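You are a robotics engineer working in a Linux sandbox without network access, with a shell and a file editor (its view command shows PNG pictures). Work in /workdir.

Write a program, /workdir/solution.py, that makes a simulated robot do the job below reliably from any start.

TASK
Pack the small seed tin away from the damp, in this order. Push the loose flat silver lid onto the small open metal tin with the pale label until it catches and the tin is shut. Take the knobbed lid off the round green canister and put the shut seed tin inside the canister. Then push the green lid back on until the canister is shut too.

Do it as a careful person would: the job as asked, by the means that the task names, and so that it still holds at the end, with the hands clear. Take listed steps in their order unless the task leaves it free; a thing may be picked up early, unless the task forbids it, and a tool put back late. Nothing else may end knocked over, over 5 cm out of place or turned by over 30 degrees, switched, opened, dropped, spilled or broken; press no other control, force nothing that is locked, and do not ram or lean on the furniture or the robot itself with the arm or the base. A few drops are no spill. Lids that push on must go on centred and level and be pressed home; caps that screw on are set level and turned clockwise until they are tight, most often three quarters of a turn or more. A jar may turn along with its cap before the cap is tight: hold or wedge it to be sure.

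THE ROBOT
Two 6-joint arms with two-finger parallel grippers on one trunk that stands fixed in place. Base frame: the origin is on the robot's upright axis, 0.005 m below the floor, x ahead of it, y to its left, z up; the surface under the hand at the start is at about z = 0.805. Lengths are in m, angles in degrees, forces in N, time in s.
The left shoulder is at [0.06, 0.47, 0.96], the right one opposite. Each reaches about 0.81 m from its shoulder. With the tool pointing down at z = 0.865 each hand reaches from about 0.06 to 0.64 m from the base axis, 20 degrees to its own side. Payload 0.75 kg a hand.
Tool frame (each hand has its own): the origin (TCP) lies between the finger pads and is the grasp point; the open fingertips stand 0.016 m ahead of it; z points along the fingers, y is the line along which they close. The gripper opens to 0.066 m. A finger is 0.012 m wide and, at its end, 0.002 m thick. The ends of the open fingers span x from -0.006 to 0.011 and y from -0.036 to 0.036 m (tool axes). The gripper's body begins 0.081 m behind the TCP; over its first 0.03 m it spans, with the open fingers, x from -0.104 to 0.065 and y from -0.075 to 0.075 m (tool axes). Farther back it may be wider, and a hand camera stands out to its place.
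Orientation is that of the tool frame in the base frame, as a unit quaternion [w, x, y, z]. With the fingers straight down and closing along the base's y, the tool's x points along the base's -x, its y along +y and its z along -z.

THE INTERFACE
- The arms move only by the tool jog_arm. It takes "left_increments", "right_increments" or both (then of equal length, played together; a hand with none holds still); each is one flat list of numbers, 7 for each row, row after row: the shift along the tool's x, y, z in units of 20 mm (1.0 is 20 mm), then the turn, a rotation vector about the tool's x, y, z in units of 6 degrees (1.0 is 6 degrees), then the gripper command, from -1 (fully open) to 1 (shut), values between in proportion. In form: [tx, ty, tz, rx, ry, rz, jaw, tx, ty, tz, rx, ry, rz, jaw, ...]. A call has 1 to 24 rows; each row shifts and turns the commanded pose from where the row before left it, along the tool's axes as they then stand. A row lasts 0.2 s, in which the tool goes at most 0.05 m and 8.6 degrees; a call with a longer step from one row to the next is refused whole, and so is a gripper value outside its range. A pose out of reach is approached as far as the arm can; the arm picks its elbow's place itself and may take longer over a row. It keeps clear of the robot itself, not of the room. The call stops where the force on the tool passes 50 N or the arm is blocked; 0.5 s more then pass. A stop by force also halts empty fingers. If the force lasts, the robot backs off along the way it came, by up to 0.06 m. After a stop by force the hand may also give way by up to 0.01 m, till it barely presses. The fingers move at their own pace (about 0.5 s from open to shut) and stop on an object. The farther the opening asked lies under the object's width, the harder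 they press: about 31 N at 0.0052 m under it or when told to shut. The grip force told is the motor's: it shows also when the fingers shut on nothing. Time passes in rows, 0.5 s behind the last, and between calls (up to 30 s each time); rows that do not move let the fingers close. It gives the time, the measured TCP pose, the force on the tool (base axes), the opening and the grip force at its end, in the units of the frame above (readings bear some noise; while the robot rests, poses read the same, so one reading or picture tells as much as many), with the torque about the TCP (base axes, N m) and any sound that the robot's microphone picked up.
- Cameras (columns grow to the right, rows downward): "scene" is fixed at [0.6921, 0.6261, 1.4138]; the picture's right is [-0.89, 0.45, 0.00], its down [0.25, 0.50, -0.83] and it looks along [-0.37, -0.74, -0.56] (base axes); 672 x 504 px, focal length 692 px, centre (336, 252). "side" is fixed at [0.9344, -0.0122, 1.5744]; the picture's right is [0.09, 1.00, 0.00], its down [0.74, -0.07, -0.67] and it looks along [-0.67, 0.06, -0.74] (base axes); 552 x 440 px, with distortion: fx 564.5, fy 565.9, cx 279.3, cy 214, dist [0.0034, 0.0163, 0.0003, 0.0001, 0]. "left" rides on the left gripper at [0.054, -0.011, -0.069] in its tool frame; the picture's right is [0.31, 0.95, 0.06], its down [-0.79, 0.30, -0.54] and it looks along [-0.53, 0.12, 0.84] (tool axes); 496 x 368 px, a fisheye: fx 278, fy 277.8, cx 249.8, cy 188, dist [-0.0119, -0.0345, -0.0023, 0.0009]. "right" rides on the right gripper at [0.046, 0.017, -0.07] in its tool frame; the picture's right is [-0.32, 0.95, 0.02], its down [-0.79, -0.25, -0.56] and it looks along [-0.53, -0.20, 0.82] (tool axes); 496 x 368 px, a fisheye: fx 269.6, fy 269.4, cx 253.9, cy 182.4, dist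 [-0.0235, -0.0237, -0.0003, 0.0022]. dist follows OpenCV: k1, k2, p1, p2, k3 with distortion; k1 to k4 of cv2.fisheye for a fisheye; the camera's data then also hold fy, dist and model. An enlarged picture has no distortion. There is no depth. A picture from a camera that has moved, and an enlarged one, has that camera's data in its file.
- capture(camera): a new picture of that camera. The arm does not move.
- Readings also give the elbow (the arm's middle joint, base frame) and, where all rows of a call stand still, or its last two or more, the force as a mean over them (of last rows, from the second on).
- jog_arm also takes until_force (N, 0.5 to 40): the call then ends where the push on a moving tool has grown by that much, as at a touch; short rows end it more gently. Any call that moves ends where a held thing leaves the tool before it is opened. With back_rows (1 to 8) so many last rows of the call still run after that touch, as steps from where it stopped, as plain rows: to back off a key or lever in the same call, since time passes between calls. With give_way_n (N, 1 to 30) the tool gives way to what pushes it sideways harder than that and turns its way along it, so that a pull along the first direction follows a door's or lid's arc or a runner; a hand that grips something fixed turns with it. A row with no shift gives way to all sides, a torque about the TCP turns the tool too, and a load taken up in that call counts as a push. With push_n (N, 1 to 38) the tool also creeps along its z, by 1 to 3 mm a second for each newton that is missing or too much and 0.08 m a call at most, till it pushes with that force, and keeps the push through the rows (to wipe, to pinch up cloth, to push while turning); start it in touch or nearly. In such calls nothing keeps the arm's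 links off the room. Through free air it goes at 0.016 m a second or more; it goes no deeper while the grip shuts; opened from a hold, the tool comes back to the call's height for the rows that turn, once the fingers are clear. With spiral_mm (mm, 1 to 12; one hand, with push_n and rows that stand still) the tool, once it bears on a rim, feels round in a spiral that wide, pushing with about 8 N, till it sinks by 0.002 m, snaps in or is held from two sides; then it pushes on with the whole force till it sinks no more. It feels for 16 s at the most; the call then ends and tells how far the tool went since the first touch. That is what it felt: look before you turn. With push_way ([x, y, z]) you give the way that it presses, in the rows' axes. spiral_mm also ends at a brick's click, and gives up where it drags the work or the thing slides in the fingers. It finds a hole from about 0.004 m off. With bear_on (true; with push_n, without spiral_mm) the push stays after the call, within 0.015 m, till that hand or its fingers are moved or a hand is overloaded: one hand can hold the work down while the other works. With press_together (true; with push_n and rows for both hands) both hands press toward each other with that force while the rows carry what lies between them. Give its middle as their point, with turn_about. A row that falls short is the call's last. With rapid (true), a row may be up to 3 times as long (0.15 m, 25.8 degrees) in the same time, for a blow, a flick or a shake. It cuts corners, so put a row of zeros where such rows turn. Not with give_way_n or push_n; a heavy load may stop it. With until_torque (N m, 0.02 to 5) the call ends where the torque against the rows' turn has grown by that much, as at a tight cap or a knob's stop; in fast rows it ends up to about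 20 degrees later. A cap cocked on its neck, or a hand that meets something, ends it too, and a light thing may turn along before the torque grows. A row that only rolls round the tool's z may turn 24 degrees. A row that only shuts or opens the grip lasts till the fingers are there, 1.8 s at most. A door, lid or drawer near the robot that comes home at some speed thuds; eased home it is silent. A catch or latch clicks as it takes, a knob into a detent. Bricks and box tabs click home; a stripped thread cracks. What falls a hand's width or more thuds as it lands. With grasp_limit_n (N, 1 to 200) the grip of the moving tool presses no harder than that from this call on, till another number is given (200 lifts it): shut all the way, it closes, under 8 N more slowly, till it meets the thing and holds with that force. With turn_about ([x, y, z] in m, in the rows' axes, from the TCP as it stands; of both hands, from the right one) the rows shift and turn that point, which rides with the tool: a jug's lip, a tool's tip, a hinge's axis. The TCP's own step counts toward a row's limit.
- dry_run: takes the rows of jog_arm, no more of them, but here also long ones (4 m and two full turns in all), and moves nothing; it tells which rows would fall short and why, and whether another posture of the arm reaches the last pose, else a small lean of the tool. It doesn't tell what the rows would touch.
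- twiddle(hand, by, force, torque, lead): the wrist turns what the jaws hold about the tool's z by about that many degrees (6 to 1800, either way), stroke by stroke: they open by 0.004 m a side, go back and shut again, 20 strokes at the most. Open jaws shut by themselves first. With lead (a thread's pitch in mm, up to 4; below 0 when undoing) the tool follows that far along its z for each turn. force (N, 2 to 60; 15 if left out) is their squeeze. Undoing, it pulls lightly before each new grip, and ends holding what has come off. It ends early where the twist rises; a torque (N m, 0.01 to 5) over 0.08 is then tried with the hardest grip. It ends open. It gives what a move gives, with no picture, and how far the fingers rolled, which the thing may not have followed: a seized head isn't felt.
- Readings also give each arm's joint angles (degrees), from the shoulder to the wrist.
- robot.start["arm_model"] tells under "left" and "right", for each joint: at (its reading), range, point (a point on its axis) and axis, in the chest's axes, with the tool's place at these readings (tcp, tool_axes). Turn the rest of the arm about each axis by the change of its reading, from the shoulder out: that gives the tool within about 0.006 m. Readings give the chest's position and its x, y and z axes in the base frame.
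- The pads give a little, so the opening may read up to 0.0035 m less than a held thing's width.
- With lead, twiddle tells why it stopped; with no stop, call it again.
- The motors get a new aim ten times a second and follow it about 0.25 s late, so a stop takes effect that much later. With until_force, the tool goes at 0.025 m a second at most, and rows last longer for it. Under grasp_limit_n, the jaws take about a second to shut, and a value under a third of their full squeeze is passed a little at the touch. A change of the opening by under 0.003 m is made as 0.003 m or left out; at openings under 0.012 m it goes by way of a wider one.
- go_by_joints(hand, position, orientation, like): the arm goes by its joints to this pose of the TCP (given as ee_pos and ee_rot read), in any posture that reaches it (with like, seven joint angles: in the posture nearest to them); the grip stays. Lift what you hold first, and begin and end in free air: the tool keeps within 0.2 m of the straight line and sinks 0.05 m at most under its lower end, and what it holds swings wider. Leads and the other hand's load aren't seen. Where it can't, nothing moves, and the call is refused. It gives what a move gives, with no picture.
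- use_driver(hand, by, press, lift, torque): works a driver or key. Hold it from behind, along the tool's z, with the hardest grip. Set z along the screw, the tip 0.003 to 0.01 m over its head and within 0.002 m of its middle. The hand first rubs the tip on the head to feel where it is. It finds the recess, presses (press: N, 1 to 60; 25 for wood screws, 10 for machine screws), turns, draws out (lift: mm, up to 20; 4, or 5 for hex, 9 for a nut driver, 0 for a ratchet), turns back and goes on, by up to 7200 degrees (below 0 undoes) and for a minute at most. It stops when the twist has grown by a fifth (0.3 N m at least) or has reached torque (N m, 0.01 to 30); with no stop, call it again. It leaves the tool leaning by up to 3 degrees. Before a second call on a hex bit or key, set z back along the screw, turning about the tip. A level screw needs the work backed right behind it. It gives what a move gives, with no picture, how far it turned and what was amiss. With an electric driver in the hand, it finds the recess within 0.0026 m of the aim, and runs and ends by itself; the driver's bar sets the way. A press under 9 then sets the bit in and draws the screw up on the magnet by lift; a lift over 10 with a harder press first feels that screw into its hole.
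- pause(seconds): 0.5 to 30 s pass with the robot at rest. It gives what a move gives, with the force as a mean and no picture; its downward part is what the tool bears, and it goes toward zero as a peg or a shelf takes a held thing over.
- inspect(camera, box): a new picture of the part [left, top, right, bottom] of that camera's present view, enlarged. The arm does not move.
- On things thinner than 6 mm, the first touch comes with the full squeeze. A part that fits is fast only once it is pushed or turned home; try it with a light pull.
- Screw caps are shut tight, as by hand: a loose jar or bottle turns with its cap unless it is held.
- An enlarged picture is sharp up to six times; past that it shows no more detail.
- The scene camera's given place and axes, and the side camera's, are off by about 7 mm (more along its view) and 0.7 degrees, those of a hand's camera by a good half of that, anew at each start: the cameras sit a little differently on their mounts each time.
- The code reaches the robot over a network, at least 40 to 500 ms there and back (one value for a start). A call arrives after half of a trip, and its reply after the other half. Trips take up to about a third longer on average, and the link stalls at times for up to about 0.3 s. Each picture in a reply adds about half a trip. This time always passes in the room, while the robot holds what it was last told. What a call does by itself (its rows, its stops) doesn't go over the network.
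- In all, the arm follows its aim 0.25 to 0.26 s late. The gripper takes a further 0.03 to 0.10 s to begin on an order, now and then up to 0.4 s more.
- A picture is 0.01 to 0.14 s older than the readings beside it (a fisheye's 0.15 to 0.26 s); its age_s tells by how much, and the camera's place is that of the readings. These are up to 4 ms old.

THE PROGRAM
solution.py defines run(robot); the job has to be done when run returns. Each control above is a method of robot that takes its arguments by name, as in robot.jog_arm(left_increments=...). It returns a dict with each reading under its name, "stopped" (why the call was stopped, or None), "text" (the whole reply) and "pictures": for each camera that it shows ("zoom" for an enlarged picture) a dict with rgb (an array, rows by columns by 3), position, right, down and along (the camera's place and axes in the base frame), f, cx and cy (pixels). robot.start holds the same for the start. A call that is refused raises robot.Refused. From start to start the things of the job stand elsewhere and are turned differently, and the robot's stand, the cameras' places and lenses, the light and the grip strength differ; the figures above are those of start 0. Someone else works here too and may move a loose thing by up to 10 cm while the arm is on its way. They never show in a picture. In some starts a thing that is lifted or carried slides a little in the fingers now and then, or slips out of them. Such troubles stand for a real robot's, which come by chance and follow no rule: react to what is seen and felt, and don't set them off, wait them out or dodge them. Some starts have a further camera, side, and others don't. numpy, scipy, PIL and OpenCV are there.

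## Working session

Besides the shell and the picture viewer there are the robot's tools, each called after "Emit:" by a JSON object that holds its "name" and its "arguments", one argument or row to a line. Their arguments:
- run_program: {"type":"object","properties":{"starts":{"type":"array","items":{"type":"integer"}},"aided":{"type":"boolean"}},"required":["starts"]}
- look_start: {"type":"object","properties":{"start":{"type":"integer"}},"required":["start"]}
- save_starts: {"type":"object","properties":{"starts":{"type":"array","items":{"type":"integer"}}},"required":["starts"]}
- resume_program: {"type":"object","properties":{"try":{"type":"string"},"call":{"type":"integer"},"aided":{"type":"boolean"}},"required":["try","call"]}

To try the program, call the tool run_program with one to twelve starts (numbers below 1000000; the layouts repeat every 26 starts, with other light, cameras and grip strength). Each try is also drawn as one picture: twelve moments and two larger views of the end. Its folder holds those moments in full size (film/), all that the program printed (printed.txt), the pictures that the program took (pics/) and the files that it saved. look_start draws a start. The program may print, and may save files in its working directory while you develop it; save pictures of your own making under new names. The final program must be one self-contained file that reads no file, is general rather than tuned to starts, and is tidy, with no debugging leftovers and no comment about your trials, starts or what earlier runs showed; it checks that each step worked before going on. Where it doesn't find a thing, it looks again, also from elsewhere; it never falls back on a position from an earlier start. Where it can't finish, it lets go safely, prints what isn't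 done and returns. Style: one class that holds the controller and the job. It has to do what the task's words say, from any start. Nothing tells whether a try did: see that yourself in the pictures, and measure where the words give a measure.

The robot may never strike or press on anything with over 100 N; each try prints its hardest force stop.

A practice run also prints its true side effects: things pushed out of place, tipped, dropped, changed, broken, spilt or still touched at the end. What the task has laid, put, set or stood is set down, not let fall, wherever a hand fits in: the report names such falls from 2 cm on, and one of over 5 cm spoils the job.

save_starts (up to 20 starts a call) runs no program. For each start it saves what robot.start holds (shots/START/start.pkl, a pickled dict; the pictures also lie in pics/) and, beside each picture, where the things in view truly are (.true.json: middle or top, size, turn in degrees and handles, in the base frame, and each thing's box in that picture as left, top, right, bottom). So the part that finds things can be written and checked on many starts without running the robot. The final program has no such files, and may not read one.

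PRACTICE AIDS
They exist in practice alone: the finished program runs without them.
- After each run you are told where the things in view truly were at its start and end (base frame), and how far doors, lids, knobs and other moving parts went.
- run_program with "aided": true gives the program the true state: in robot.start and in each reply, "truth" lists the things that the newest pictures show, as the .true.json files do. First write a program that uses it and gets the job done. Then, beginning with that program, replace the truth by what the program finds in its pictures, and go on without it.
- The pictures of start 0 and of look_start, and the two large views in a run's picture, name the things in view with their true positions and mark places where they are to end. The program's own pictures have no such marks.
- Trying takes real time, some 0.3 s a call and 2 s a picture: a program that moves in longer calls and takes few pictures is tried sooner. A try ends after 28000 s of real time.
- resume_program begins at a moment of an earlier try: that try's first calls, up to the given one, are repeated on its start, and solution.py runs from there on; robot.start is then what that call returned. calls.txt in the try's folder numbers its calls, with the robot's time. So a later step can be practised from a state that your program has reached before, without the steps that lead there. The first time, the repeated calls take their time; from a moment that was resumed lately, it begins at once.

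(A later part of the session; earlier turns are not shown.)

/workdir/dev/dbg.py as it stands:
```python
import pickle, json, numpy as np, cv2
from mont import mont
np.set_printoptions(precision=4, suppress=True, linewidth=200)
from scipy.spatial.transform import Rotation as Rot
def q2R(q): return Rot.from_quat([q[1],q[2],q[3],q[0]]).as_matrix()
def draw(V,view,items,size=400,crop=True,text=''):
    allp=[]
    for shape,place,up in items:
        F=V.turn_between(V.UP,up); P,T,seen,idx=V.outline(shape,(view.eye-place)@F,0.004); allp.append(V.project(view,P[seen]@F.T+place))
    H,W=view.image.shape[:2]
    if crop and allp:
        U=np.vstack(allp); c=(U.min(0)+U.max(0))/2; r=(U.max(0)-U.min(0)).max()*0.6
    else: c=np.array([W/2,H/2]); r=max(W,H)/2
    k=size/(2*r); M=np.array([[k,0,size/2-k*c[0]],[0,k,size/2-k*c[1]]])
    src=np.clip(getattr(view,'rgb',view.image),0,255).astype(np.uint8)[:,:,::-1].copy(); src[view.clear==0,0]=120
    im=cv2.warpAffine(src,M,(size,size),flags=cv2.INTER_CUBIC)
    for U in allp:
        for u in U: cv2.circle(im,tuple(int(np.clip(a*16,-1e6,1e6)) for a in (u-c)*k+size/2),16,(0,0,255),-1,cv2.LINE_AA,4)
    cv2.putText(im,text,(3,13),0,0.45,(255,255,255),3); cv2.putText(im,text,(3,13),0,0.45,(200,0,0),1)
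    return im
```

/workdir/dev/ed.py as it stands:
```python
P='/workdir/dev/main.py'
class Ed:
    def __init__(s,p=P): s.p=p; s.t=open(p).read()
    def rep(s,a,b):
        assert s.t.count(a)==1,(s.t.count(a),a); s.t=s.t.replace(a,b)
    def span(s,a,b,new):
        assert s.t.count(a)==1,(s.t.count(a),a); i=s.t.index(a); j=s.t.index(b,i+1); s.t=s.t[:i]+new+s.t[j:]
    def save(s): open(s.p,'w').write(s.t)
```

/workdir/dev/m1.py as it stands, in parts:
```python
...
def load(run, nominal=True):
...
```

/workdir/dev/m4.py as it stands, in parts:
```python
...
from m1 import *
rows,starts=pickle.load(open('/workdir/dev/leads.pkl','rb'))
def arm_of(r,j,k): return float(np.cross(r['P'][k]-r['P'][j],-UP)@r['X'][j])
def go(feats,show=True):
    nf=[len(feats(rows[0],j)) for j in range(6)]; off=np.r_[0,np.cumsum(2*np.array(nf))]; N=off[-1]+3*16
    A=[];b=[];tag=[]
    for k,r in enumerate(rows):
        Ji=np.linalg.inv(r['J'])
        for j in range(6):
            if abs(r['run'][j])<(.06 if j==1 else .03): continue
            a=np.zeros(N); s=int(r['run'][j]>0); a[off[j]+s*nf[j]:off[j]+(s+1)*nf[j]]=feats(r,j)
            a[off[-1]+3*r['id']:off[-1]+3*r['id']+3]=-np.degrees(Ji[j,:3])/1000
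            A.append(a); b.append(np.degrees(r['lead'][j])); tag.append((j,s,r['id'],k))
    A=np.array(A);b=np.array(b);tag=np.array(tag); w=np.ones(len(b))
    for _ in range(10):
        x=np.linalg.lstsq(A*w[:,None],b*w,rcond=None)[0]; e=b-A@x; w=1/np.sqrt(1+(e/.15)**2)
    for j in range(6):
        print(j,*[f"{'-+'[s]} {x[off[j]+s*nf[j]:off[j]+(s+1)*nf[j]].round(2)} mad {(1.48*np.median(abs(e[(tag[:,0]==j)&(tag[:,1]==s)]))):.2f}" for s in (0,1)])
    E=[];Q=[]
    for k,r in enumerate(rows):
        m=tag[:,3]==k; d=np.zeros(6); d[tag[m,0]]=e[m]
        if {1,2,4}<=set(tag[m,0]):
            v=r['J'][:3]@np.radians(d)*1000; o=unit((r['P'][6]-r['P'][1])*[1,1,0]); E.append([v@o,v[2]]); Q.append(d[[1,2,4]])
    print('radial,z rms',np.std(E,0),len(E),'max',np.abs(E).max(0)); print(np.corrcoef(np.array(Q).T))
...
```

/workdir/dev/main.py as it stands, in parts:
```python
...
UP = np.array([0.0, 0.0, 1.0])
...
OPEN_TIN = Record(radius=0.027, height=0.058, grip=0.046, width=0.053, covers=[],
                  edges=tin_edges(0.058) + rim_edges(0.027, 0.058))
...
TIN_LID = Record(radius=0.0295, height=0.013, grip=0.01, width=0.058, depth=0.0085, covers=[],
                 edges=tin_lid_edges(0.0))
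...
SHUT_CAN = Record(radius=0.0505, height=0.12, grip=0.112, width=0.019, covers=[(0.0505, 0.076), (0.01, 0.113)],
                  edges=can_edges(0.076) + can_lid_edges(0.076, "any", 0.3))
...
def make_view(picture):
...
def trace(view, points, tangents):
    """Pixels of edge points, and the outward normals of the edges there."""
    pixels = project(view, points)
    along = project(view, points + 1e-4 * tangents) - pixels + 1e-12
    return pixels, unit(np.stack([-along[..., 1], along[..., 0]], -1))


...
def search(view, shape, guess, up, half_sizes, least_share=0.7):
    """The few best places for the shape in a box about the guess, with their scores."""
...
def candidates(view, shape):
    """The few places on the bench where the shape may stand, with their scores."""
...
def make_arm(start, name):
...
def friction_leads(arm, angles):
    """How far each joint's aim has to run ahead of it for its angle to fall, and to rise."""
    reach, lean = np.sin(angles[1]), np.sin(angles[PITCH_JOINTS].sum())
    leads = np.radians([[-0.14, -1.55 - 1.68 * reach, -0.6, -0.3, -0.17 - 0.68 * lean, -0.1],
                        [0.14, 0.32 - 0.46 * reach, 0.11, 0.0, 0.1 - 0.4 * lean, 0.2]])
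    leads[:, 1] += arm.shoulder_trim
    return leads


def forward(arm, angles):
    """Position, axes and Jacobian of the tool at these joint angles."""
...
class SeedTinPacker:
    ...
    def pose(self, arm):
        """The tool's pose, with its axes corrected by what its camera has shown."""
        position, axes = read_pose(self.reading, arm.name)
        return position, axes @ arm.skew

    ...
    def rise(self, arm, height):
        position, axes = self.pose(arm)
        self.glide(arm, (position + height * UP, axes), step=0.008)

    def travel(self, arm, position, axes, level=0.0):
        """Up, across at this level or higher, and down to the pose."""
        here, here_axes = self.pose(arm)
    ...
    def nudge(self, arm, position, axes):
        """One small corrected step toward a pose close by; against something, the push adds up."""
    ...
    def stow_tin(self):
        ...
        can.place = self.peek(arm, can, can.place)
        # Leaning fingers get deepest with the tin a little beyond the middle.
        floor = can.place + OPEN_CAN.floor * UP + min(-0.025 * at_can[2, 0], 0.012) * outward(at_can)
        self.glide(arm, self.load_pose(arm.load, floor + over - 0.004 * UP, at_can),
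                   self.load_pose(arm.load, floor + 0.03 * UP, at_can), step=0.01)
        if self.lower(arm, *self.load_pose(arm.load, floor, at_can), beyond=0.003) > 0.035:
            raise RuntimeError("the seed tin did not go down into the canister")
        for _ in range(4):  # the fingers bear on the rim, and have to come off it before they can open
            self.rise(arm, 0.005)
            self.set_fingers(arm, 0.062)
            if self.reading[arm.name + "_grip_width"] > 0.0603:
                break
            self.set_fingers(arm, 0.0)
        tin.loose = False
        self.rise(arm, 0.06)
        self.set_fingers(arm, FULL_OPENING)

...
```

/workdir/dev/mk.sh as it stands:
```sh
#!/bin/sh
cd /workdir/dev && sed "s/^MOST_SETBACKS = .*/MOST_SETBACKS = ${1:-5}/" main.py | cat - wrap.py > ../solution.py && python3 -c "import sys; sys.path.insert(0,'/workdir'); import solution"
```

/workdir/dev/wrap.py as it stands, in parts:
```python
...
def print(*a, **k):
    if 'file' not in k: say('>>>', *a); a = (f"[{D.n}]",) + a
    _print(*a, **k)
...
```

```bash
cd /workdir && cat > dev/m5.py <<'E'
import sys; sys.path.insert(0,'/workdir/dev')
from m1 import *
run=sys.argv[1]; L=pickle.load(open('/workdir/runs/'+run+'/log.pkl','rb')); st=L[0][1]; arms={n:make_arm(st,n) for n in('left','right')}
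c=0
for k,r in L:
    if k=='go_by_joints': print('anchor',r['args']['hand'])
    if k=='drive' and r['by']=='follow' and len(r['aims'])>4 and r['arm']==sys.argv[2]:
        arm=arms[r['arm']]; A=r['aims']; q=r['q']; f=np.degrees(friction_leads(arm,q))[:,[1,2,4]]
        print(r['n'],'q',np.degrees(q[[1,2,4]]).round(),'lastmove',np.degrees(A[-1]-A[-5])[[1,2,4]].round(1),'lead',np.degrees(A[-1]-q)[[1,2,4]].round(2),'model',f[0].round(2),f[1].round(2)); c+=1
        if c>24: break
E
python3 dev/m5.py 018_start0 right
```

```text
2 q [-12.  99.  93.] lastmove [-0.7  7.7 -7. ] lead [-0.6   0.13 -0.02] model [-1.19 -0.6  -0.18] [0.42 0.11 0.09]
anchor left
anchor right
10 q [38. 53. 84.] lastmove [ -1.4  12.5 -11. ] lead [-2.69  0.14 -0.3 ] model [-2.58 -0.6  -0.24] [0.04 0.11 0.06]
12 q [48. 46. 80.] lastmove [  2.1  11.4 -10.8] lead [-0.3   0.15 -0.49] model [-2.81 -0.6  -0.24] [-0.02  0.11  0.06]
15 q [-11.  98.  94.] lastmove [-1.2  1.3  0.2] lead [-1.37 -0.1   0.44] model [-1.24 -0.6  -0.15] [0.4  0.11 0.11]
anchor left
anchor right
23 q [38. 55. 65.] lastmove [ 0.8 10.3 -9.8] lead [-1.68  0.08 -0.13] model [-2.59 -0.6  -0.42] [ 0.04  0.11 -0.05]
25 q [50. 45. 65.] lastmove [  2.6  10.6 -10.4] lead [-0.25 -0.29 -0.11] model [-2.84 -0.6  -0.4 ] [-0.03  0.11 -0.04]
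36 q [51. 46. 64.] lastmove [-1.6 -1.9  2.7] lead [-3.32 -0.09 -0.53] model [-2.86 -0.6  -0.4 ] [-0.04  0.11 -0.03]
37 q [38. 71. 52.] lastmove [-0.3  0.6 -0.3] lead [-2.88  0.09 -0.46] model [-2.59 -0.6  -0.4 ] [ 0.04  0.11 -0.03]
50 q [37. 69. 54.] lastmove [-1.1 -1.5  2.6] lead [-2.47 -1.33  0.57] model [-2.56 -0.6  -0.4 ] [ 0.04  0.11 -0.03]
51 q [24. 75. 81.] lastmove [-0.5  0.8  1.5] lead [-2.36 -0.04  0.42] model [-2.24 -0.6  -0.16] [0.13 0.11 0.11]
53 q [36. 56. 77.] lastmove [ 1.7 -2.8 -0.2] lead [ 0.16 -1.99  0.52] model [-2.54 -0.6  -0.3 ] [0.05 0.11 0.03]
55 q [51. 38. 84.] lastmove [-1.7  7.1 -7.9] lead [-2.79 -0.45  0.17] model [-2.85 -0.6  -0.26] [-0.04  0.11  0.05]
57 q [33. 77. 45.] lastmove [ 0.5  6.3 -7.8] lead [-0.42  0.11 -0.4 ] model [-2.46 -0.6  -0.46] [ 0.07  0.11 -0.07]
59 q [48. 48. 77.] lastmove [ 4.  -6.   5.9] lead [-0.46 -0.18 -0.25] model [-2.8  -0.6  -0.25] [-0.02  0.11  0.05]
61 q [49. 31. 93.] lastmove [-0.4 -3.3  2.7] lead [-1.43 -0.99  0.39] model [-2.82 -0.6  -0.25] [-0.03  0.11  0.05]
62 q [32. 86. 55.] lastmove [ 4.2  4.2 -8.4] lead [-0.24 -0.09 -0.18] model [-2.44 -0.6  -0.26] [0.08 0.11 0.05]
73 q [32. 87. 53.] lastmove [-1.7 -0.8  2.5] lead [-2.32 -1.12  0.5 ] model [-2.44 -0.6  -0.27] [0.08 0.11 0.04]
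74 q [50. 40. 82.] lastmove [ 2.7 -5.1  2.4] lead [-0.16 -1.37  0.46] model [-2.83 -0.6  -0.26] [-0.03  0.11  0.05]
77 q [29. 84. 42.] lastmove [ -4.3   9.9 -10.7] lead [-2.29 -0.4  -0.  ] model [-2.36 -0.6  -0.46] [ 0.1   0.11 -0.07]
78 q [33. 80. 42.] lastmove [ 1.5 -1.8  0.3] lead [-0.08 -1.34  0.39] model [-2.46 -0.6  -0.45] [ 0.07  0.11 -0.07]
79 q [52. 42. 79.] lastmove [ 5.3 -9.9  8.7] lead [ 0.1  -0.65  0.2 ] model [-2.87 -0.6  -0.26] [-0.04  0.11  0.05]
90 q [50. 42. 80.] lastmove [-0.4 -2.5  2.9] lead [-2.67 -1.26  0.38] model [-2.84 -0.6  -0.26] [-0.03  0.11  0.04]
91 q [47. 48. 74.] lastmove [-2.8  6.5 -6.3] lead [-2.58 -0.63  0.17] model [-2.78 -0.6  -0.3 ] [-0.02  0.11  0.02]
104 q [46. 48. 74.] lastmove [-0.5 -2.6  3.1] lead [-2.93 -0.7  -0.06] model [-2.76 -0.6  -0.31] [-0.01  0.11  0.02]
108 q [-12.  99.  93.] lastmove [-1.3  1.4  0.3] lead [-1.09 -0.23  0.29] model [-1.21 -0.6  -0.17] [0.41 0.11 0.1 ]
```

```bash
cd /workdir && cat > dev/m6.py <<'E'
import sys; sys.path.insert(0,'/workdir/dev')
from m1 import *
rows=[]
for ri,run in enumerate(sorted(sum([glob.glob('/workdir/runs/'+a+'*') for a in sys.argv[1:]],[]))):
    L=pickle.load(open(run+'/log.pkl','rb')); st=L[0][1]; arms={n:make_arm(st,n) for n in('left','right')}; ok=False
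    for k,r in L:
        if k=='go_by_joints': ok=True
        if k=='jog_arm' and r['stopped']: ok=False
        if ok and k=='drive' and r['by']=='follow' and len(r['aims'])>4:
            run_=np.zeros(6)
            for d in np.diff(r['aims'],axis=0): run_=np.where(d*run_<-1e-9,0,run_)+d
            rows.append((run_,np.degrees(r['aims'][-1]-r['q']),r['q'],forward(arms[r['arm']],r['q'])[2],r['arm']=='left',ri))
RUN,LEAD,Q,J,LEFT,RI=[np.array(x) for x in zip(*rows)]; reach=np.sin(Q[:,1]); lean=np.sin(Q[:,[1,2,4]].sum(1)); one=1+0*reach; fore=np.sin(Q[:,1]+Q[:,2])
E=np.full(LEAD.shape,np.nan)
for j in range(6):
    F=np.array({1:[one,reach],2:[one,reach],4:[one,lean,reach]}.get(j,[one,LEFT-.5])).T
    for s in (-1,1):
        m=s*RUN[:,j]>(.07 if j==1 else .03); w=np.ones(m.sum())
        if m.sum()<4: continue
        for _ in range(8): x=np.linalg.lstsq(F[m]*w[:,None],LEAD[m,j]*w,rcond=None)[0]; e=LEAD[m,j]-F[m]@x; w=1/np.sqrt(1+(e/.2)**2)
        E[m,j]=e; print(j,s,x.round(2),m.sum(),'mad %.2f'%(1.48*np.median(abs(e))))
m=~np.isnan(E[:,[1,2,4]]).any(1); v=np.einsum('nij,nj->ni',J[m,:3],np.radians(np.nan_to_num(E[m])))*1000; print(m.sum(),v.std(0))
E
python3 dev/m6.py 018
```

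```text
0 -1 [-0.08 -0.05] 23 mad 0.11
0 1 [ 0.14 -0.06] 18 mad 0.10
1 -1 [-5.39  6.22] 4 mad 0.18
1 1 [ 0.   -0.53] 18 mad 0.18
2 -1 [-0.4  -1.12] 40 mad 0.42
2 1 [-0.    0.01] 43 mad 0.31
3 -1 [-0.17  0.14] 5 mad 0.08
3 1 [ 0.05 -0.34] 4 mad 0.11
4 -1 [-0.31 -0.84  0.32] 38 mad 0.40
4 1 [ 0.23  0.68 -0.06] 38 mad 0.33
5 -1 [-0.31  0.23] 12 mad 0.11
5 1 [ 0.14 -0.12] 15 mad 0.13
15 [0.916 0.952 2.471]
```

```bash
cd /workdir && cat > dev/m6.py <<'E'
import sys; sys.path.insert(0,'/workdir/dev')
from m1 import *
rows=[] if 'new' in sys.argv else [dict(r,id=('old',r['id'])) for r in pickle.load(open('/workdir/dev/leads.pkl','rb'))[0]]
for ri,run in enumerate(sorted(sum([glob.glob('/workdir/runs/'+a+'*') for a in sys.argv[1:]],[]))):
    L=pickle.load(open(run+'/log.pkl','rb')); st=L[0][1]; arms={n:make_arm(st,n) for n in('left','right')}; ok=False
    for k,r in L:
        if k=='go_by_joints': ok=r['n']
        if k=='jog_arm' and r['stopped']: ok=False
        if ok and k=='drive' and r['by']=='follow' and len(r['aims'])>4:
            run_=np.zeros(6)
            for d in np.diff(r['aims'],axis=0): run_=np.where(d*run_<-1e-9,0,run_)+d
            rows.append(dict(run=run_,lead=r['aims'][-1]-r['q'],q=r['q'],J=forward(arms[r['arm']],r['q'])[2],id=(run[-11:],r['arm'][0],ok)))
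from collections import Counter
cnt=Counter(r['id'] for r in rows); rows=[r for r in rows if cnt[r['id']]>8]; ids=sorted({r['id'] for r in rows},key=str)
def feats(r,j):
    q=r['q']; reach=np.sin(q[1]); lean=np.sin(q[[1,2,4]].sum())
    return {1:[1,reach],2:[1,reach],4:[1,lean,reach]}.get(j,[1])
nf=[len(feats(rows[0],j)) for j in range(6)]; off=np.r_[0,np.cumsum(2*np.array(nf))]; N=off[-1]+3*len(ids)
A=[];b=[];tag=[]
for k,r in enumerate(rows):
    Ji=np.linalg.inv(r['J']); i=ids.index(r['id'])
    for j in range(6):
        if abs(r['run'][j])<(.07 if j==1 else .03): continue
        a=np.zeros(N); s=int(r['run'][j]>0); a[off[j]+s*nf[j]:off[j]+(s+1)*nf[j]]=feats(r,j); a[off[-1]+3*i:off[-1]+3*i+3]=-np.degrees(Ji[j,:3])/1000
        A.append(a); b.append(np.degrees(r['lead'][j])); tag.append((j,s,i,k))
for c in range(3):
    a=np.zeros(N); a[[off[-1]+3*i+c for i,x in enumerate(ids) if x[0]!='old']]=10; A.append(a); b.append(0); tag.append((9,0,0,-1))
A=np.array(A);b=np.array(b);tag=np.array(tag); w=np.ones(len(b))
for _ in range(10): x=np.linalg.lstsq(A*w[:,None],b*w,rcond=None)[0]; e=b-A@x; w=1/np.sqrt(1+(e/.15)**2)
for j in range(6): print(j,*[f"{'-+'[s]} {x[off[j]+s*nf[j]:off[j]+(s+1)*nf[j]].round(2)} mad {(1.48*np.median(abs(e[(tag[:,0]==j)&(tag[:,1]==s)]))):.2f}" for s in (0,1)])
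for i,n in enumerate(ids): print(n[-3:] if n[0]!='old' else 'o',x[off[-1]+3*i:off[-1]+3*i+3].round(1),end=' ')
E=[]
for k,r in enumerate(rows):
    m=tag[:,3]==k; d=np.zeros(6); d[tag[m,0]]=e[m]
    if {1,2,4}<=set(tag[m,0]): E.append(r['J'][:3]@np.radians(d)*1000)
print('\nrms',np.std(E,0),len(E))
E
python3 dev/m6.py 018
```

```text
0 - [-0.17] mad 0.12 + [0.12] mad 0.11
1 - [-1.64 -1.83] mad 0.17 + [ 0.09 -0.38] mad 0.23
2 - [-0.98  0.68] mad 0.38 + [0.07 0.17] mad 0.29
3 - [-0.28] mad 0.15 + [0.02] mad 0.25
4 - [-0.07 -0.76 -0.02] mad 0.27 + [ 0.34 -0.34 -0.3 ] mad 0.28
5 - [-0.12] mad 0.23 + [0.18] mad 0.20
('/018_start0', 'l', 17) [-0.3  0.8  0.9] ('/018_start0', 'r', 17) [ 0.2 -1.2 -0.1] ('018_start25', 'l', 4) [-0.6  0.4 -0.5] ('018_start25', 'r', 4) [ 0.7 -0.  -0.3] o [-0.6 -0.9  5.7] o [-0.7  0.8  5.7] o [ 1.9 -1.1 12. ] o [0.  1.2 5.3] o [ 0.  -1.   4.9] o [0.3 0.7 4.2] o [ 0.1 -0.9  6.6] o [-0.   0.6  5. ] o [ 0.1 -2.6  8.5] o [-0.6  0.8  6.3] o [-0.  -0.8  5.1] o [-0.   0.6  7.1] o [ 2.3 -2.7 12.1] o [-0.1  1.6  6.2] o [-0.3 -1.   5.5] 
rms [0.938 0.819 1.835] 182
```

```bash
cd /workdir/dev && python3 - <<'E'
from ed import *
e=Ed()
e.span('    leads = np.radians([[-0.14','    leads[:, 1] +=','''    leads = np.radians([[-0.14, -1.66 - 1.83 * reach, -0.85, -0.25, 0.0 - 0.76 * lean, -0.15],
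                        [0.13, 0.05 - 0.42 * reach, 0.0, 0.02, 0.25 - 0.34 * lean, 0.17]])
''')
e.rep('''            self.rise(arm, 0.005)
''','''            position, axes = self.pose(arm)
            for _ in range(6):
                if self.pose(arm)[0][2] < position[2] + 0.0025:
                    self.nudge(arm, position + 0.004 * UP, axes)
''')
e.save()
E
./mk.sh 4; cat > sm.py <<'E'
import glob,sys,re
for run in sorted(sum([glob.glob('/workdir/runs/'+a+'*') for a in sys.argv[1:]],[])):
    T=open(run+'/trace.txt').read().split('\n'); out=[]
    for i,l in enumerate(T):
        if 'HOOK' in l:
            f=[re.search(r'\[([-\d.,]+)\]$',x).group(1) for x in T[max(i-8,0):i] if 'follow' in x][-2:]
            m=re.search(r'tilt ([\d.]+).*rel (\S+)',T[i-1]); out.append(f"{l.split()[-1]} {' '.join(f)} "+(f"t{m.group(1)} {m.group(2).replace('.0','')}" if m else ''))
    print(run.split('_')[-1],' | '.join(out))
E
```

```text
(no output)
```

Emit:
{"name": "run_program", "arguments": {
  "starts": [7,10,11,12,13,14,15,16,18,20,21,22],
  "aided": true
}}

```text
start 7: the program ran to its end; ended at 417 s after 231 calls; force stops 0; side effects: none; picture: runs/019_start7/film.png
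truly, at the start (base frame, m): marigold seed tin middle [0.539, 0.039, 0.833], turned -88.0 degrees; storage tin middle [0.517, 0.27, 0.849], turned 114.0 degrees; lid middle [0.517, 0.27, 0.902], turned 114.0 degrees; grow bag rim middle [0.425, 0.651, 0.997]; plant label middle [0.632, -0.562, 0.805], turned -112.0 degrees; ball of twine middle [0.709, -0.695, 0.839], turned -85.0 degrees; small spray bottle middle [0.704, -0.851, 0.917], turned 115.0 degrees; small spray bottle trigger middle [0.717, -0.879, 0.985], turned to -0.0 degrees (shut 0.0, open 20.0); open grow bag middle [0.425, 0.651, 0.881], turned -85.0 degrees
truly, at the end (base frame, m): marigold seed tin middle [0.529, 0.261, 0.837], turned -77.0 degrees; storage tin middle [0.521, 0.267, 0.849], turned 116.0 degrees; lid middle [0.521, 0.267, 0.902], turned 116.0 degrees; tin lid middle [0.529, 0.261, 0.863], turned -51.0 degrees; grow bag rim middle [0.425, 0.651, 0.997]
truly, parts that move: small spray bottle trigger turns from 0 (shut) to 20 (open) degrees: -0 at the start, -0 to -0 on the way, -0 at the end
[231] The shut seed tin is in the shut canister.

start 10: the program ran to its end; ended at 387 s after 213 calls; force stops 0; side effects: none; picture: runs/019_start10/film.png
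truly, at the start (base frame, m): marigold seed tin middle [0.589, -0.107, 0.83], turned 117.0 degrees; storage tin middle [0.526, 0.085, 0.846], turned -37.0 degrees; lid middle [0.526, 0.085, 0.899], turned -37.0 degrees; small spray bottle trigger middle [0.553, -0.931, 0.981], turned to -0.0 degrees (shut 0.0, open 20.0); small spray bottle middle [0.545, -0.902, 0.913], turned 105.0 degrees; ball of twine middle [0.638, -0.713, 0.836], turned -57.0 degrees; plant label middle [0.556, -0.543, 0.802], turned -108.0 degrees; tin lid middle [0.475, -0.155, 0.807], turned -154.0 degrees
truly, at the end (base frame, m): marigold seed tin middle [0.539, 0.072, 0.834], turned 96.0 degrees; storage tin middle [0.533, 0.08, 0.846], turned -37.0 degrees; lid middle [0.533, 0.08, 0.899], turned -35.0 degrees; tin lid middle [0.539, 0.072, 0.86], turned 173.0 degrees
truly, parts that move: small spray bottle trigger turns from 0 (shut) to 20 (open) degrees: -0 at the start, -0 to -0 on the way, -0 at the end
[213] The shut seed tin is in the shut canister.

start 11: the program ran to its end; ended at 402 s after 199 calls; force stops 0; side effects: none; picture: runs/019_start11/film.png
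truly, at the start (base frame, m): marigold seed tin middle [0.498, 0.009, 0.83], turned 179.0 degrees; storage tin middle [0.451, 0.192, 0.846], turned -13.0 degrees; lid middle [0.451, 0.192, 0.899], turned -13.0 degrees; ball of twine middle [0.545, -0.734, 0.836], turned -92.0 degrees; small spray bottle trigger middle [0.529, -0.917, 0.981], turned to -0.0 degrees (shut 0.0, open 20.0); small spray bottle middle [0.52, -0.888, 0.914], turned 108.0 degrees; plant label middle [0.594, -0.585, 0.802], turned -82.0 degrees; tin lid middle [0.412, -0.17, 0.808], turned -138.0 degrees; measuring jug middle [0.738, -0.564, 0.874], turned -128.0 degrees
truly, at the end (base frame, m): marigold seed tin middle [0.469, 0.178, 0.834], turned -174.0 degrees; storage tin middle [0.458, 0.187, 0.846], turned -17.0 degrees; lid middle [0.458, 0.187, 0.899], turned -13.0 degrees; tin lid middle [0.469, 0.178, 0.86], turned -123.0 degrees; grow bag rim middle [0.434, 0.637, 0.994]
truly, parts that move: small spray bottle trigger turns from 0 (shut) to 20 (open) degrees: -0 at the start, -0 to -0 on the way, -0 at the end
[199] The shut seed tin is in the shut canister.

start 12: the program ran to its end; ended at 383 s after 205 calls; force stops 0; side effects: none; picture: runs/019_start12/film.png
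truly, at the start (base frame, m): marigold seed tin middle [0.575, 0.032, 0.82], turned 133.0 degrees; storage tin middle [0.422, 0.205, 0.836], turned -131.0 degrees; lid middle [0.422, 0.205, 0.889], turned -131.0 degrees; tin lid middle [0.456, -0.174, 0.798], turned -56.0 degrees
truly, at the end (base frame, m): marigold seed tin middle [0.427, 0.196, 0.824], turned 129.0 degrees; storage tin middle [0.425, 0.198, 0.836], turned -133.0 degrees; lid middle [0.425, 0.198, 0.889], turned -134.0 degrees; tin lid middle [0.427, 0.196, 0.85], turned -29.0 degrees
[205] The shut seed tin is in the shut canister.

start 13: the program ran to its end; ended at 479 s after 226 calls; force stops 0; side effects: none; picture: runs/019_start13/film.png
truly, at the start (base frame, m): marigold seed tin middle [0.492, -0.057, 0.825], turned 130.0 degrees; storage tin middle [0.613, 0.22, 0.841], turned -32.0 degrees; lid middle [0.613, 0.22, 0.894], turned -32.0 degrees; tin lid middle [0.56, -0.162, 0.803], turned -119.0 degrees
truly, at the end (base frame, m): marigold seed tin middle [0.626, 0.21, 0.829], turned 159.0 degrees; storage tin middle [0.619, 0.213, 0.841], turned -31.0 degrees; lid middle [0.619, 0.213, 0.894], turned -33.0 degrees; tin lid middle [0.626, 0.21, 0.855], turned -76.0 degrees
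[226] The shut seed tin is in the shut canister.

start 14: the program ran to its end; ended at 439 s after 212 calls; force stops 0; side effects: none; picture: runs/019_start14/film.png
truly, at the start (base frame, m): marigold seed tin middle [0.479, -0.043, 0.832], turned -17.0 degrees; storage tin middle [0.427, 0.101, 0.848], turned -90.0 degrees; lid middle [0.427, 0.101, 0.901], turned -90.0 degrees; tin lid middle [0.492, -0.188, 0.809], turned -116.0 degrees
truly, at the end (base frame, m): marigold seed tin middle [0.422, 0.08, 0.836], turned 13.0 degrees; storage tin middle [0.419, 0.082, 0.848], turned -90.0 degrees; lid middle [0.42, 0.083, 0.9], turned -88.0 degrees; tin lid middle [0.422, 0.08, 0.862], turned -75.0 degrees; grow bag rim middle [0.43, 0.617, 0.995]
[212] The shut seed tin is in the shut canister.

start 15: the program did not end by itself; ended at 11 s after 8 calls; force stops 0; side effects: none; picture: runs/019_start15/film.png
truly, at the start (base frame, m): marigold seed tin middle [0.539, -0.013, 0.827], turned -12.0 degrees; storage tin middle [0.609, 0.155, 0.843], turned -73.0 degrees; tin lid middle [0.511, -0.27, 0.805], turned -123.0 degrees; lid middle [0.609, 0.155, 0.896], turned -73.0 degrees
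truly, at the end (base frame, m): marigold seed tin middle [0.539, -0.013, 0.827], turned -12.0 degrees; storage tin middle [0.609, 0.155, 0.843], turned -73.0 degrees; grow bag rim middle [0.436, 0.533, 0.991]; tin lid middle [0.511, -0.27, 0.805], turned -123.0 degrees; open grow bag middle [0.436, 0.533, 0.875], turned -84.0 degrees; lid middle [0.609, 0.155, 0.896], turned -73.0 degrees

start 16: the program ran to its end; ended at 431 s after 229 calls; force stops 0; side effects: none; picture: runs/019_start16/film.png
truly, at the start (base frame, m): marigold seed tin middle [0.494, -0.063, 0.822], turned -149.0 degrees; storage tin middle [0.425, 0.12, 0.838], turned 42.0 degrees; lid middle [0.425, 0.12, 0.891], turned 42.0 degrees; tin lid middle [0.46, -0.237, 0.799], turned -36.0 degrees
truly, at the end (base frame, m): marigold seed tin middle [0.439, 0.117, 0.826], turned -118.0 degrees; storage tin middle [0.433, 0.115, 0.838], turned 39.0 degrees; lid middle [0.433, 0.115, 0.891], turned 43.0 degrees; tin lid middle [0.439, 0.117, 0.852], turned 11.0 degrees; grow bag rim middle [0.494, 0.56, 0.986]; open grow bag middle [0.494, 0.561, 0.869], turned -93.0 degrees
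[229] The shut seed tin is in the shut canister.

start 18: the program ran to its end; ended at 500 s after 275 calls; force stops 0; side effects: none; picture: runs/019_start18/film.png
truly, at the start (base frame, m): marigold seed tin middle [0.568, -0.018, 0.839], turned 30.0 degrees; storage tin middle [0.563, 0.165, 0.855], turned 102.0 degrees; tin lid middle [0.483, -0.065, 0.816], turned -27.0 degrees; lid middle [0.563, 0.165, 0.908], turned 102.0 degrees
truly, at the end (base frame, m): marigold seed tin middle [0.566, 0.139, 0.843], turned 61.0 degrees; storage tin middle [0.561, 0.145, 0.855], turned 104.0 degrees; lid middle [0.561, 0.145, 0.907], turned 101.0 degrees; tin lid middle [0.566, 0.139, 0.869], turned -4.0 degrees
[13] Setback: the seed tin does not show where it was.
[216] Setback: the green lid is no longer between the fingers.
[275] The shut seed tin is in the shut canister.

start 20: the program ran to its end; ended at 363 s after 191 calls; force stops 0; side effects: none; picture: runs/019_start20/film.png
truly, at the start (base frame, m): marigold seed tin middle [0.441, 0.003, 0.827], turned 41.0 degrees; storage tin middle [0.546, 0.13, 0.843], turned 90.0 degrees; lid middle [0.546, 0.13, 0.896], turned 90.0 degrees; tin lid middle [0.418, -0.129, 0.804], turned -96.0 degrees; grow bag rim middle [0.427, 0.661, 0.991]
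truly, at the end (base frame, m): marigold seed tin middle [0.561, 0.128, 0.831], turned 55.0 degrees; storage tin middle [0.556, 0.13, 0.843], turned 92.0 degrees; lid middle [0.556, 0.13, 0.896], turned 87.0 degrees; tin lid middle [0.561, 0.128, 0.857], turned -73.0 degrees; potting scoop middle [0.555, -0.354, 0.819], turned -83.0 degrees
[191] The shut seed tin is in the shut canister.

start 21: the program ran to its end; ended at 519 s after 255 calls; force stops 0; side effects: none; picture: runs/019_start21/film.png
truly, at the start (base frame, m): marigold seed tin middle [0.533, 0.034, 0.83], turned 161.0 degrees; storage tin middle [0.432, 0.278, 0.846], turned -32.0 degrees; lid middle [0.432, 0.278, 0.899], turned -32.0 degrees; small spray bottle trigger middle [0.684, -0.782, 0.982], turned to -0.0 degrees (shut 0.0, open 20.0); small spray bottle middle [0.67, -0.754, 0.914], turned 115.0 degrees; ball of twine middle [0.669, -0.564, 0.836], turned -102.0 degrees; plant label middle [0.569, -0.416, 0.802], turned -108.0 degrees; grow bag rim middle [0.386, 0.747, 0.994]
truly, at the end (base frame, m): marigold seed tin middle [0.443, 0.273, 0.834], turned -180.0 degrees; storage tin middle [0.441, 0.273, 0.846], turned -32.0 degrees; lid middle [0.441, 0.273, 0.899], turned -34.0 degrees; tin lid middle [0.443, 0.273, 0.86], turned -52.0 degrees
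truly, parts that move: small spray bottle trigger turns from 0 (shut) to 20 (open) degrees: -0 at the start, -0 to -0 on the way, -0 at the end
[19] Setback: the fingers did not get down round the seed tin.
[255] The shut seed tin is in the shut canister.

start 22: the program ran to its end; ended at 360 s after 205 calls; force stops 0; side effects: none; picture: runs/019_start22/film.png
truly, at the start (base frame, m): marigold seed tin middle [0.53, -0.099, 0.83], turned 83.0 degrees; storage tin middle [0.454, 0.181, 0.846], turned 1.0 degrees; lid middle [0.454, 0.181, 0.899], turned 1.0 degrees; tin lid middle [0.453, -0.215, 0.807], turned -72.0 degrees
truly, at the end (base frame, m): marigold seed tin middle [0.474, 0.179, 0.834], turned 93.0 degrees; storage tin middle [0.463, 0.18, 0.846], turned 0.0 degrees; lid middle [0.463, 0.18, 0.899], turned 2.0 degrees; tin lid middle [0.474, 0.179, 0.86], turned -41.0 degrees; grow bag rim middle [0.44, 0.591, 0.993]; open grow bag middle [0.44, 0.591, 0.877], turned -90.0 degrees
[205] The shut seed tin is in the shut canister.
```

```bash
cd /workdir && ls -la runs/019_start15; cat runs/019_start15/printed.txt runs/019_start15/trace.txt; tail -3 runs/019_start15/calls.txt | cut -c1-200; python3 dev/sm.py 019; mv runs/019_start15 runs/x019_start15; python3 dev/m6.py 019 018 new | sed "s/('[^)]*)//g"; grep -h cpu runs/019_*/trace.txt | cut -d']' -f2-
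```

```text
total 936
drwxr-xr-x  4 agent agent   4096 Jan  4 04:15 .
drwxr-xr-x 40 agent agent   4096 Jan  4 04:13 ..
-rw-r--r--  1 agent agent    141 Jan  1  1970 calls.txt
drwxr-xr-x  2 agent agent   4096 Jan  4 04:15 film
-rw-r--r--  1 agent agent 869203 Jan  1  1970 film.png
drwxr-xr-x  2 agent agent   4096 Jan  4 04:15 pics
-rw-r--r--  1 agent agent      0 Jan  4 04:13 printed.txt
-rw-r--r--  1 agent agent  59893 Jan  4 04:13 solution.py
-rw-r--r--  1 agent agent     92 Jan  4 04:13 trace.txt
[0 0s] FREE_HANDS
[1 4s]    follow l 16 [-0.5,1.1,4.6]
[2 8s]    follow r 15 [0.3,-1.0,5.1]
6 10.4 s capture
7 10.9 s capture
8 11.1 s capture
start10 True 1.1,-0.7,-0.3 1.3,-0.5,0.1 t0.9 [0,0,48] | True -0.7,0.7,-2.1 -0.8,1.2,-1.5 t1.8 [0,0,75]
start11 True -0.5,-0.2,-1.4 0.8,-1.0,-2.1 t0.4 [0,0,50] | True 0.1,0.9,-0.2 0.3,1.6,-0.2 t0.7 [0,-1,75]
start12 True -2.0,-0.1,-1.8 -1.4,-0.8,1.1 t2.5 [1,1,48] | True 0.7,0.0,-1.5 -0.5,0.7,-2.2 t0.4 [0,0,76]
start13 True -1.3,-0.1,-1.5 -1.5,-1.8,-1.2 t0.1 [-1,-1,49] | True 0.7,-0.6,-0.1 0.2,-0.4,-0.3 t1.4 [0,0,76]
start14 True 1.5,-1.1,-1.0 0.3,-0.6,-1.6 t0.8 [1,0,48] | True -0.9,0.7,-0.7 -0.9,1.4,-0.5 t0.3 [0,0,75]
start15 
start16 True 0.0,-0.7,-1.5 0.2,-1.6,-0.4 t0.2 [1,0,49] | True 0.1,-0.4,0.2 -0.2,0.8,1.0 t0.9 [0,-2,76]
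start18 True 0.3,-1.4,-1.6 -0.4,-0.9,-1.8 t1.1 [0,0,49] | True -1.7,0.9,-0.8 -1.6,1.1,-0.6 t1.4 [0,0,75]
start20 True -1.4,-1.3,-1.0 -0.5,-1.8,-1.0 t0.4 [0,1,49] | True -1.1,0.2,-1.8 -1.0,1.0,-1.3 t0.8 [0,0,76]
start21 True -0.1,-1.1,1.4 1.6,-0.9,0.4 t0.4 [-1,0,50] | True 0.0,-0.8,-1.8 -1.3,-0.1,-1.1 t0.7 [0,0,76]
start22 True 0.5,-1.0,-1.1 0.2,-1.3,-1.5 t0.5 [0,0,48] | True -0.9,0.4,-1.0 -2.5,1.5,-1.5 t1.0 [0,0,76]
start7 True 0.4,-0.4,-1.7 1.0,-0.7,-0.5 t0.7 [0,1,50] | True -0.5,-0.8,0.7 -1.4,-0.6,-1.1 t3.1 [2,-1,76]
0 - [-0.11] mad 0.11 + [0.13] mad 0.09
1 - [-1.95 -1.65] mad 0.13 + [-0.14 -0.24] mad 0.14
2 - [-0.84 -0.22] mad 0.36 + [ 0.03 -0.01] mad 0.31
3 - [-0.11] mad 0.15 + [0.12] mad 0.20
4 - [-0.24 -0.46  0.08] mad 0.32 + [ 0.23 -0.2   0.02] mad 0.27
5 - [-0.11] mad 0.24 + [0.18] mad 0.19
 [0.1 0.1 0.2]  [ 0.2 -0.6 -0.6]  [-0.1  0.7  0.4]  [-0.6  0.1  0.6]  [-0.7 -0.2  0.4]  [ 0.5 -0.  -0.1]  [0.7 0.2 0. ]  [0.4 0.1 0. ]  [-0.1 -0.3  1.1]  [ 0.5 -0.4  1.9]  [ 1.   0.6 -1.1]  [-0.7  0.5  1.3]  [ 0.5  0.1 -0.3]  [ 0.3 -0.1 -0. ]  [-1.1 -0.2 -1.5]  [-0.6 -0.  -0.6]  [ 0.6 -0.1  1.3]  [-0.9  0.4 -0.5]  [ 0.3  0.4 -0.5]  [-1.4  0.5  0.3]  [-0.4  0.4 -0.7]  [-0.  -0.2 -0.9]  [ 0.5 -1.1 -0.2]  [ 0.7 -0.1  0.1]  [ 0.8 -0.4  0.3]  [-1.  -0.5 -0.9]  [ 0.4 -0.   0.1] 
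rms [0.707 0.72  1.403] 125
 cpu 51 leads [-0.07 -0.18] [-0.06 -0.04]
 cpu 51 leads [-0.04 -0.11] [ 0.1  -0.05]
 cpu 50 leads [-0.2  -0.23] [ 0.02 -0.01]
 cpu 55 leads [-0.12 -0.11] [ 0.01 -0.06]
 cpu 53 leads [-0.08 -0.18] [ 0.03 -0.15]
 cpu 53 leads [-0.   -0.05] [-0.02 -0.06]
 cpu 80 leads [-0.05 -0.13] [ 0.05 -0.14]
 cpu 48 leads [-0.12 -0.13] [ 0.04 -0.11]
 cpu 71 leads [-0.12 -0.16] [-0.04 -0.05]
 cpu 51 leads [-0.14 -0.17] [-0.02 -0.04]
 cpu 56 leads [ 0.07 -0.15] [ 0.02 -0.1 ]
```

```bash
cd /workdir && ls runs/x019_start15/pics; free -m; cat /sys/fs/cgroup/memory.max /sys/fs/cgroup/memory.events 2>/dev/null; cat dev/g1.py; cat > /tmp/mem.py <<'E'
import sys,json,glob,resource,time; sys.path.insert(0,'/workdir/dev')
from main import *
from PIL import Image
for f in sorted(glob.glob('/workdir/runs/x019_start15/pics/*.png'))[-4:]:
    p=json.load(open(f[:-3]+'json')); p['rgb']=np.array(Image.open(f).convert('RGB')); v=make_view(p); t=time.time()
    print(f[-14:],[np.round([s for _,s in candidates(v,sh)],2).tolist() for sh in(SHUT_CAN,OPEN_TIN,TIN_LID)],resource.getrusage(0).ru_maxrss//1024,'MB',round(time.time()-t,1))
E
python3 /tmp/mem.py
```

```text
000_left.json
000_left.png
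000_right.json
000_right.png
000_scene.json
000_scene.png
000_side.json
000_side.png
006_left.json
006_left.png
007_right.json
007_right.png
008_scene.json
008_scene.png
009_side.json
009_side.png
               total        used        free      shared  buff/cache   available
Mem:            3984         350        3050          13         808        3633
Swap:              0           0           0
import sys,time; sys.path.insert(0,'/workdir/dev')
from dbg import *
import vis1 as V
from vis1 import *
LID=Record(edges=[ring(0.0282, 0.012, "far", bevel=0.001), ring(0.0287, 0.0127, "near", weight=0.5), ring(0.0295, 0.0, "near", weight=0.7)], covers=[])
CAN2=Record(edges=CAN.edges[:-1]+[ring(0.0055, 0.115, cue="wood", bevel=0.0055)],covers=CAN.covers)
def peaks(view,shape,z,n=4):
    places=np.array([0.52,0,z])+grid([0.24,0.44,0],0.004)
    ok=sample(view.clear,project(view,places+[0,0,0.02])[:,None])[:,0]>0
    places=places[ok]
    if not len(places): return []
    sc=score(view,shape,places,UP,0.0025,0.008); out=[]
    for i in range(n):
        b=places[sc.argmax()]; s0=sc.max(); sc=np.where(np.linalg.norm(places-b,axis=1)<0.03,-1,sc)
        P=b+grid([0.003,0.003,0],0.001); P=np.concatenate([view.eye+(P-view.eye)*k for k in np.linspace(1-0.03/np.linalg.norm(b-view.eye),1+0.03/np.linalg.norm(b-view.eye),9)])
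        s=score(view,shape,P,UP,0.001,0.004); out.append((b,s0,s.max(),P[s.argmax()]))
    return sorted(out,key=lambda t:-t[2])
res={}
for s in range(int(sys.argv[1]),int(sys.argv[2])):
    d=pickle.load(open(f'shots/{s}/start.pkl','rb')); T={}
    for c in d['pictures']:
        for t in json.load(open(f'shots/{s}/pics/000_{c}.true.json'))['things']: T[t['name']]=t
    for n,shape in (('storage tin',CAN2),('marigold seed tin',TIN),('tin lid',LID)):
        line=f'{s} {n[:5]}'
        for c in ('scene','side','left','right'):
            if c not in d['pictures']: continue
            v=make_view(d['pictures'][c])
            if c in('left','right'):
                p=np.array(d[c+'_ee_pos']);R=q2R(d[c+'_ee_rot']); v.eye=R.T@(v.eye-p); v.axes=R.T@v.axes; sh,q=fit_mount(v); v.eye=v.eye+sh; mask_fingers(v,0.066); v.eye=p+R@v.eye; v.axes=R@v.axes
            else: v.clear=cv2.erode(v.clear,np.ones((7,7),np.uint8),borderValue=0)
            pk=peaks(v,shape,0.8); res[s,n,c]=pk
            if n in T and pk:
                good=[np.linalg.norm(b[0][:2]-T[n]['centre'][:2])<0.04 for b in pk]
                g=max([b[2] for b,k in zip(pk,good) if k],default=0); bad=max([b[2] for b,k in zip(pk,good) if not k],default=0)
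                line+=f' | {c[:2]} {g:.2f} {bad:.2f}'+('*' if bad>g else ' ')
        print(line,flush=True)
s/006_left.png [[0.47, 0.15, 0.16, 0.11], [0.22, 0.21, 0.21, 0.19], [0.3, 0.24, 0.27, 0.25]] 850 MB 4.6
/007_right.png [[0.1, 0.1, 0.08, 0.07], [0.29, 0.29, 0.2, 0.17], [0.5, 0.27, 0.26, 0.21]] 850 MB 4.2
/008_scene.png [[0.59, 0.15, 0.12, 0.1], [0.56, 0.2, 0.21, 0.23], [0.54, 0.5, 0.26, 0.25]] 850 MB 3.6
s/009_side.png [[0.57, 0.15, 0.15, 0.12], [0.58, 0.41, 0.3, 0.18], [0.56, 0.56, 0.36, 0.27]] 850 MB 3.9
```

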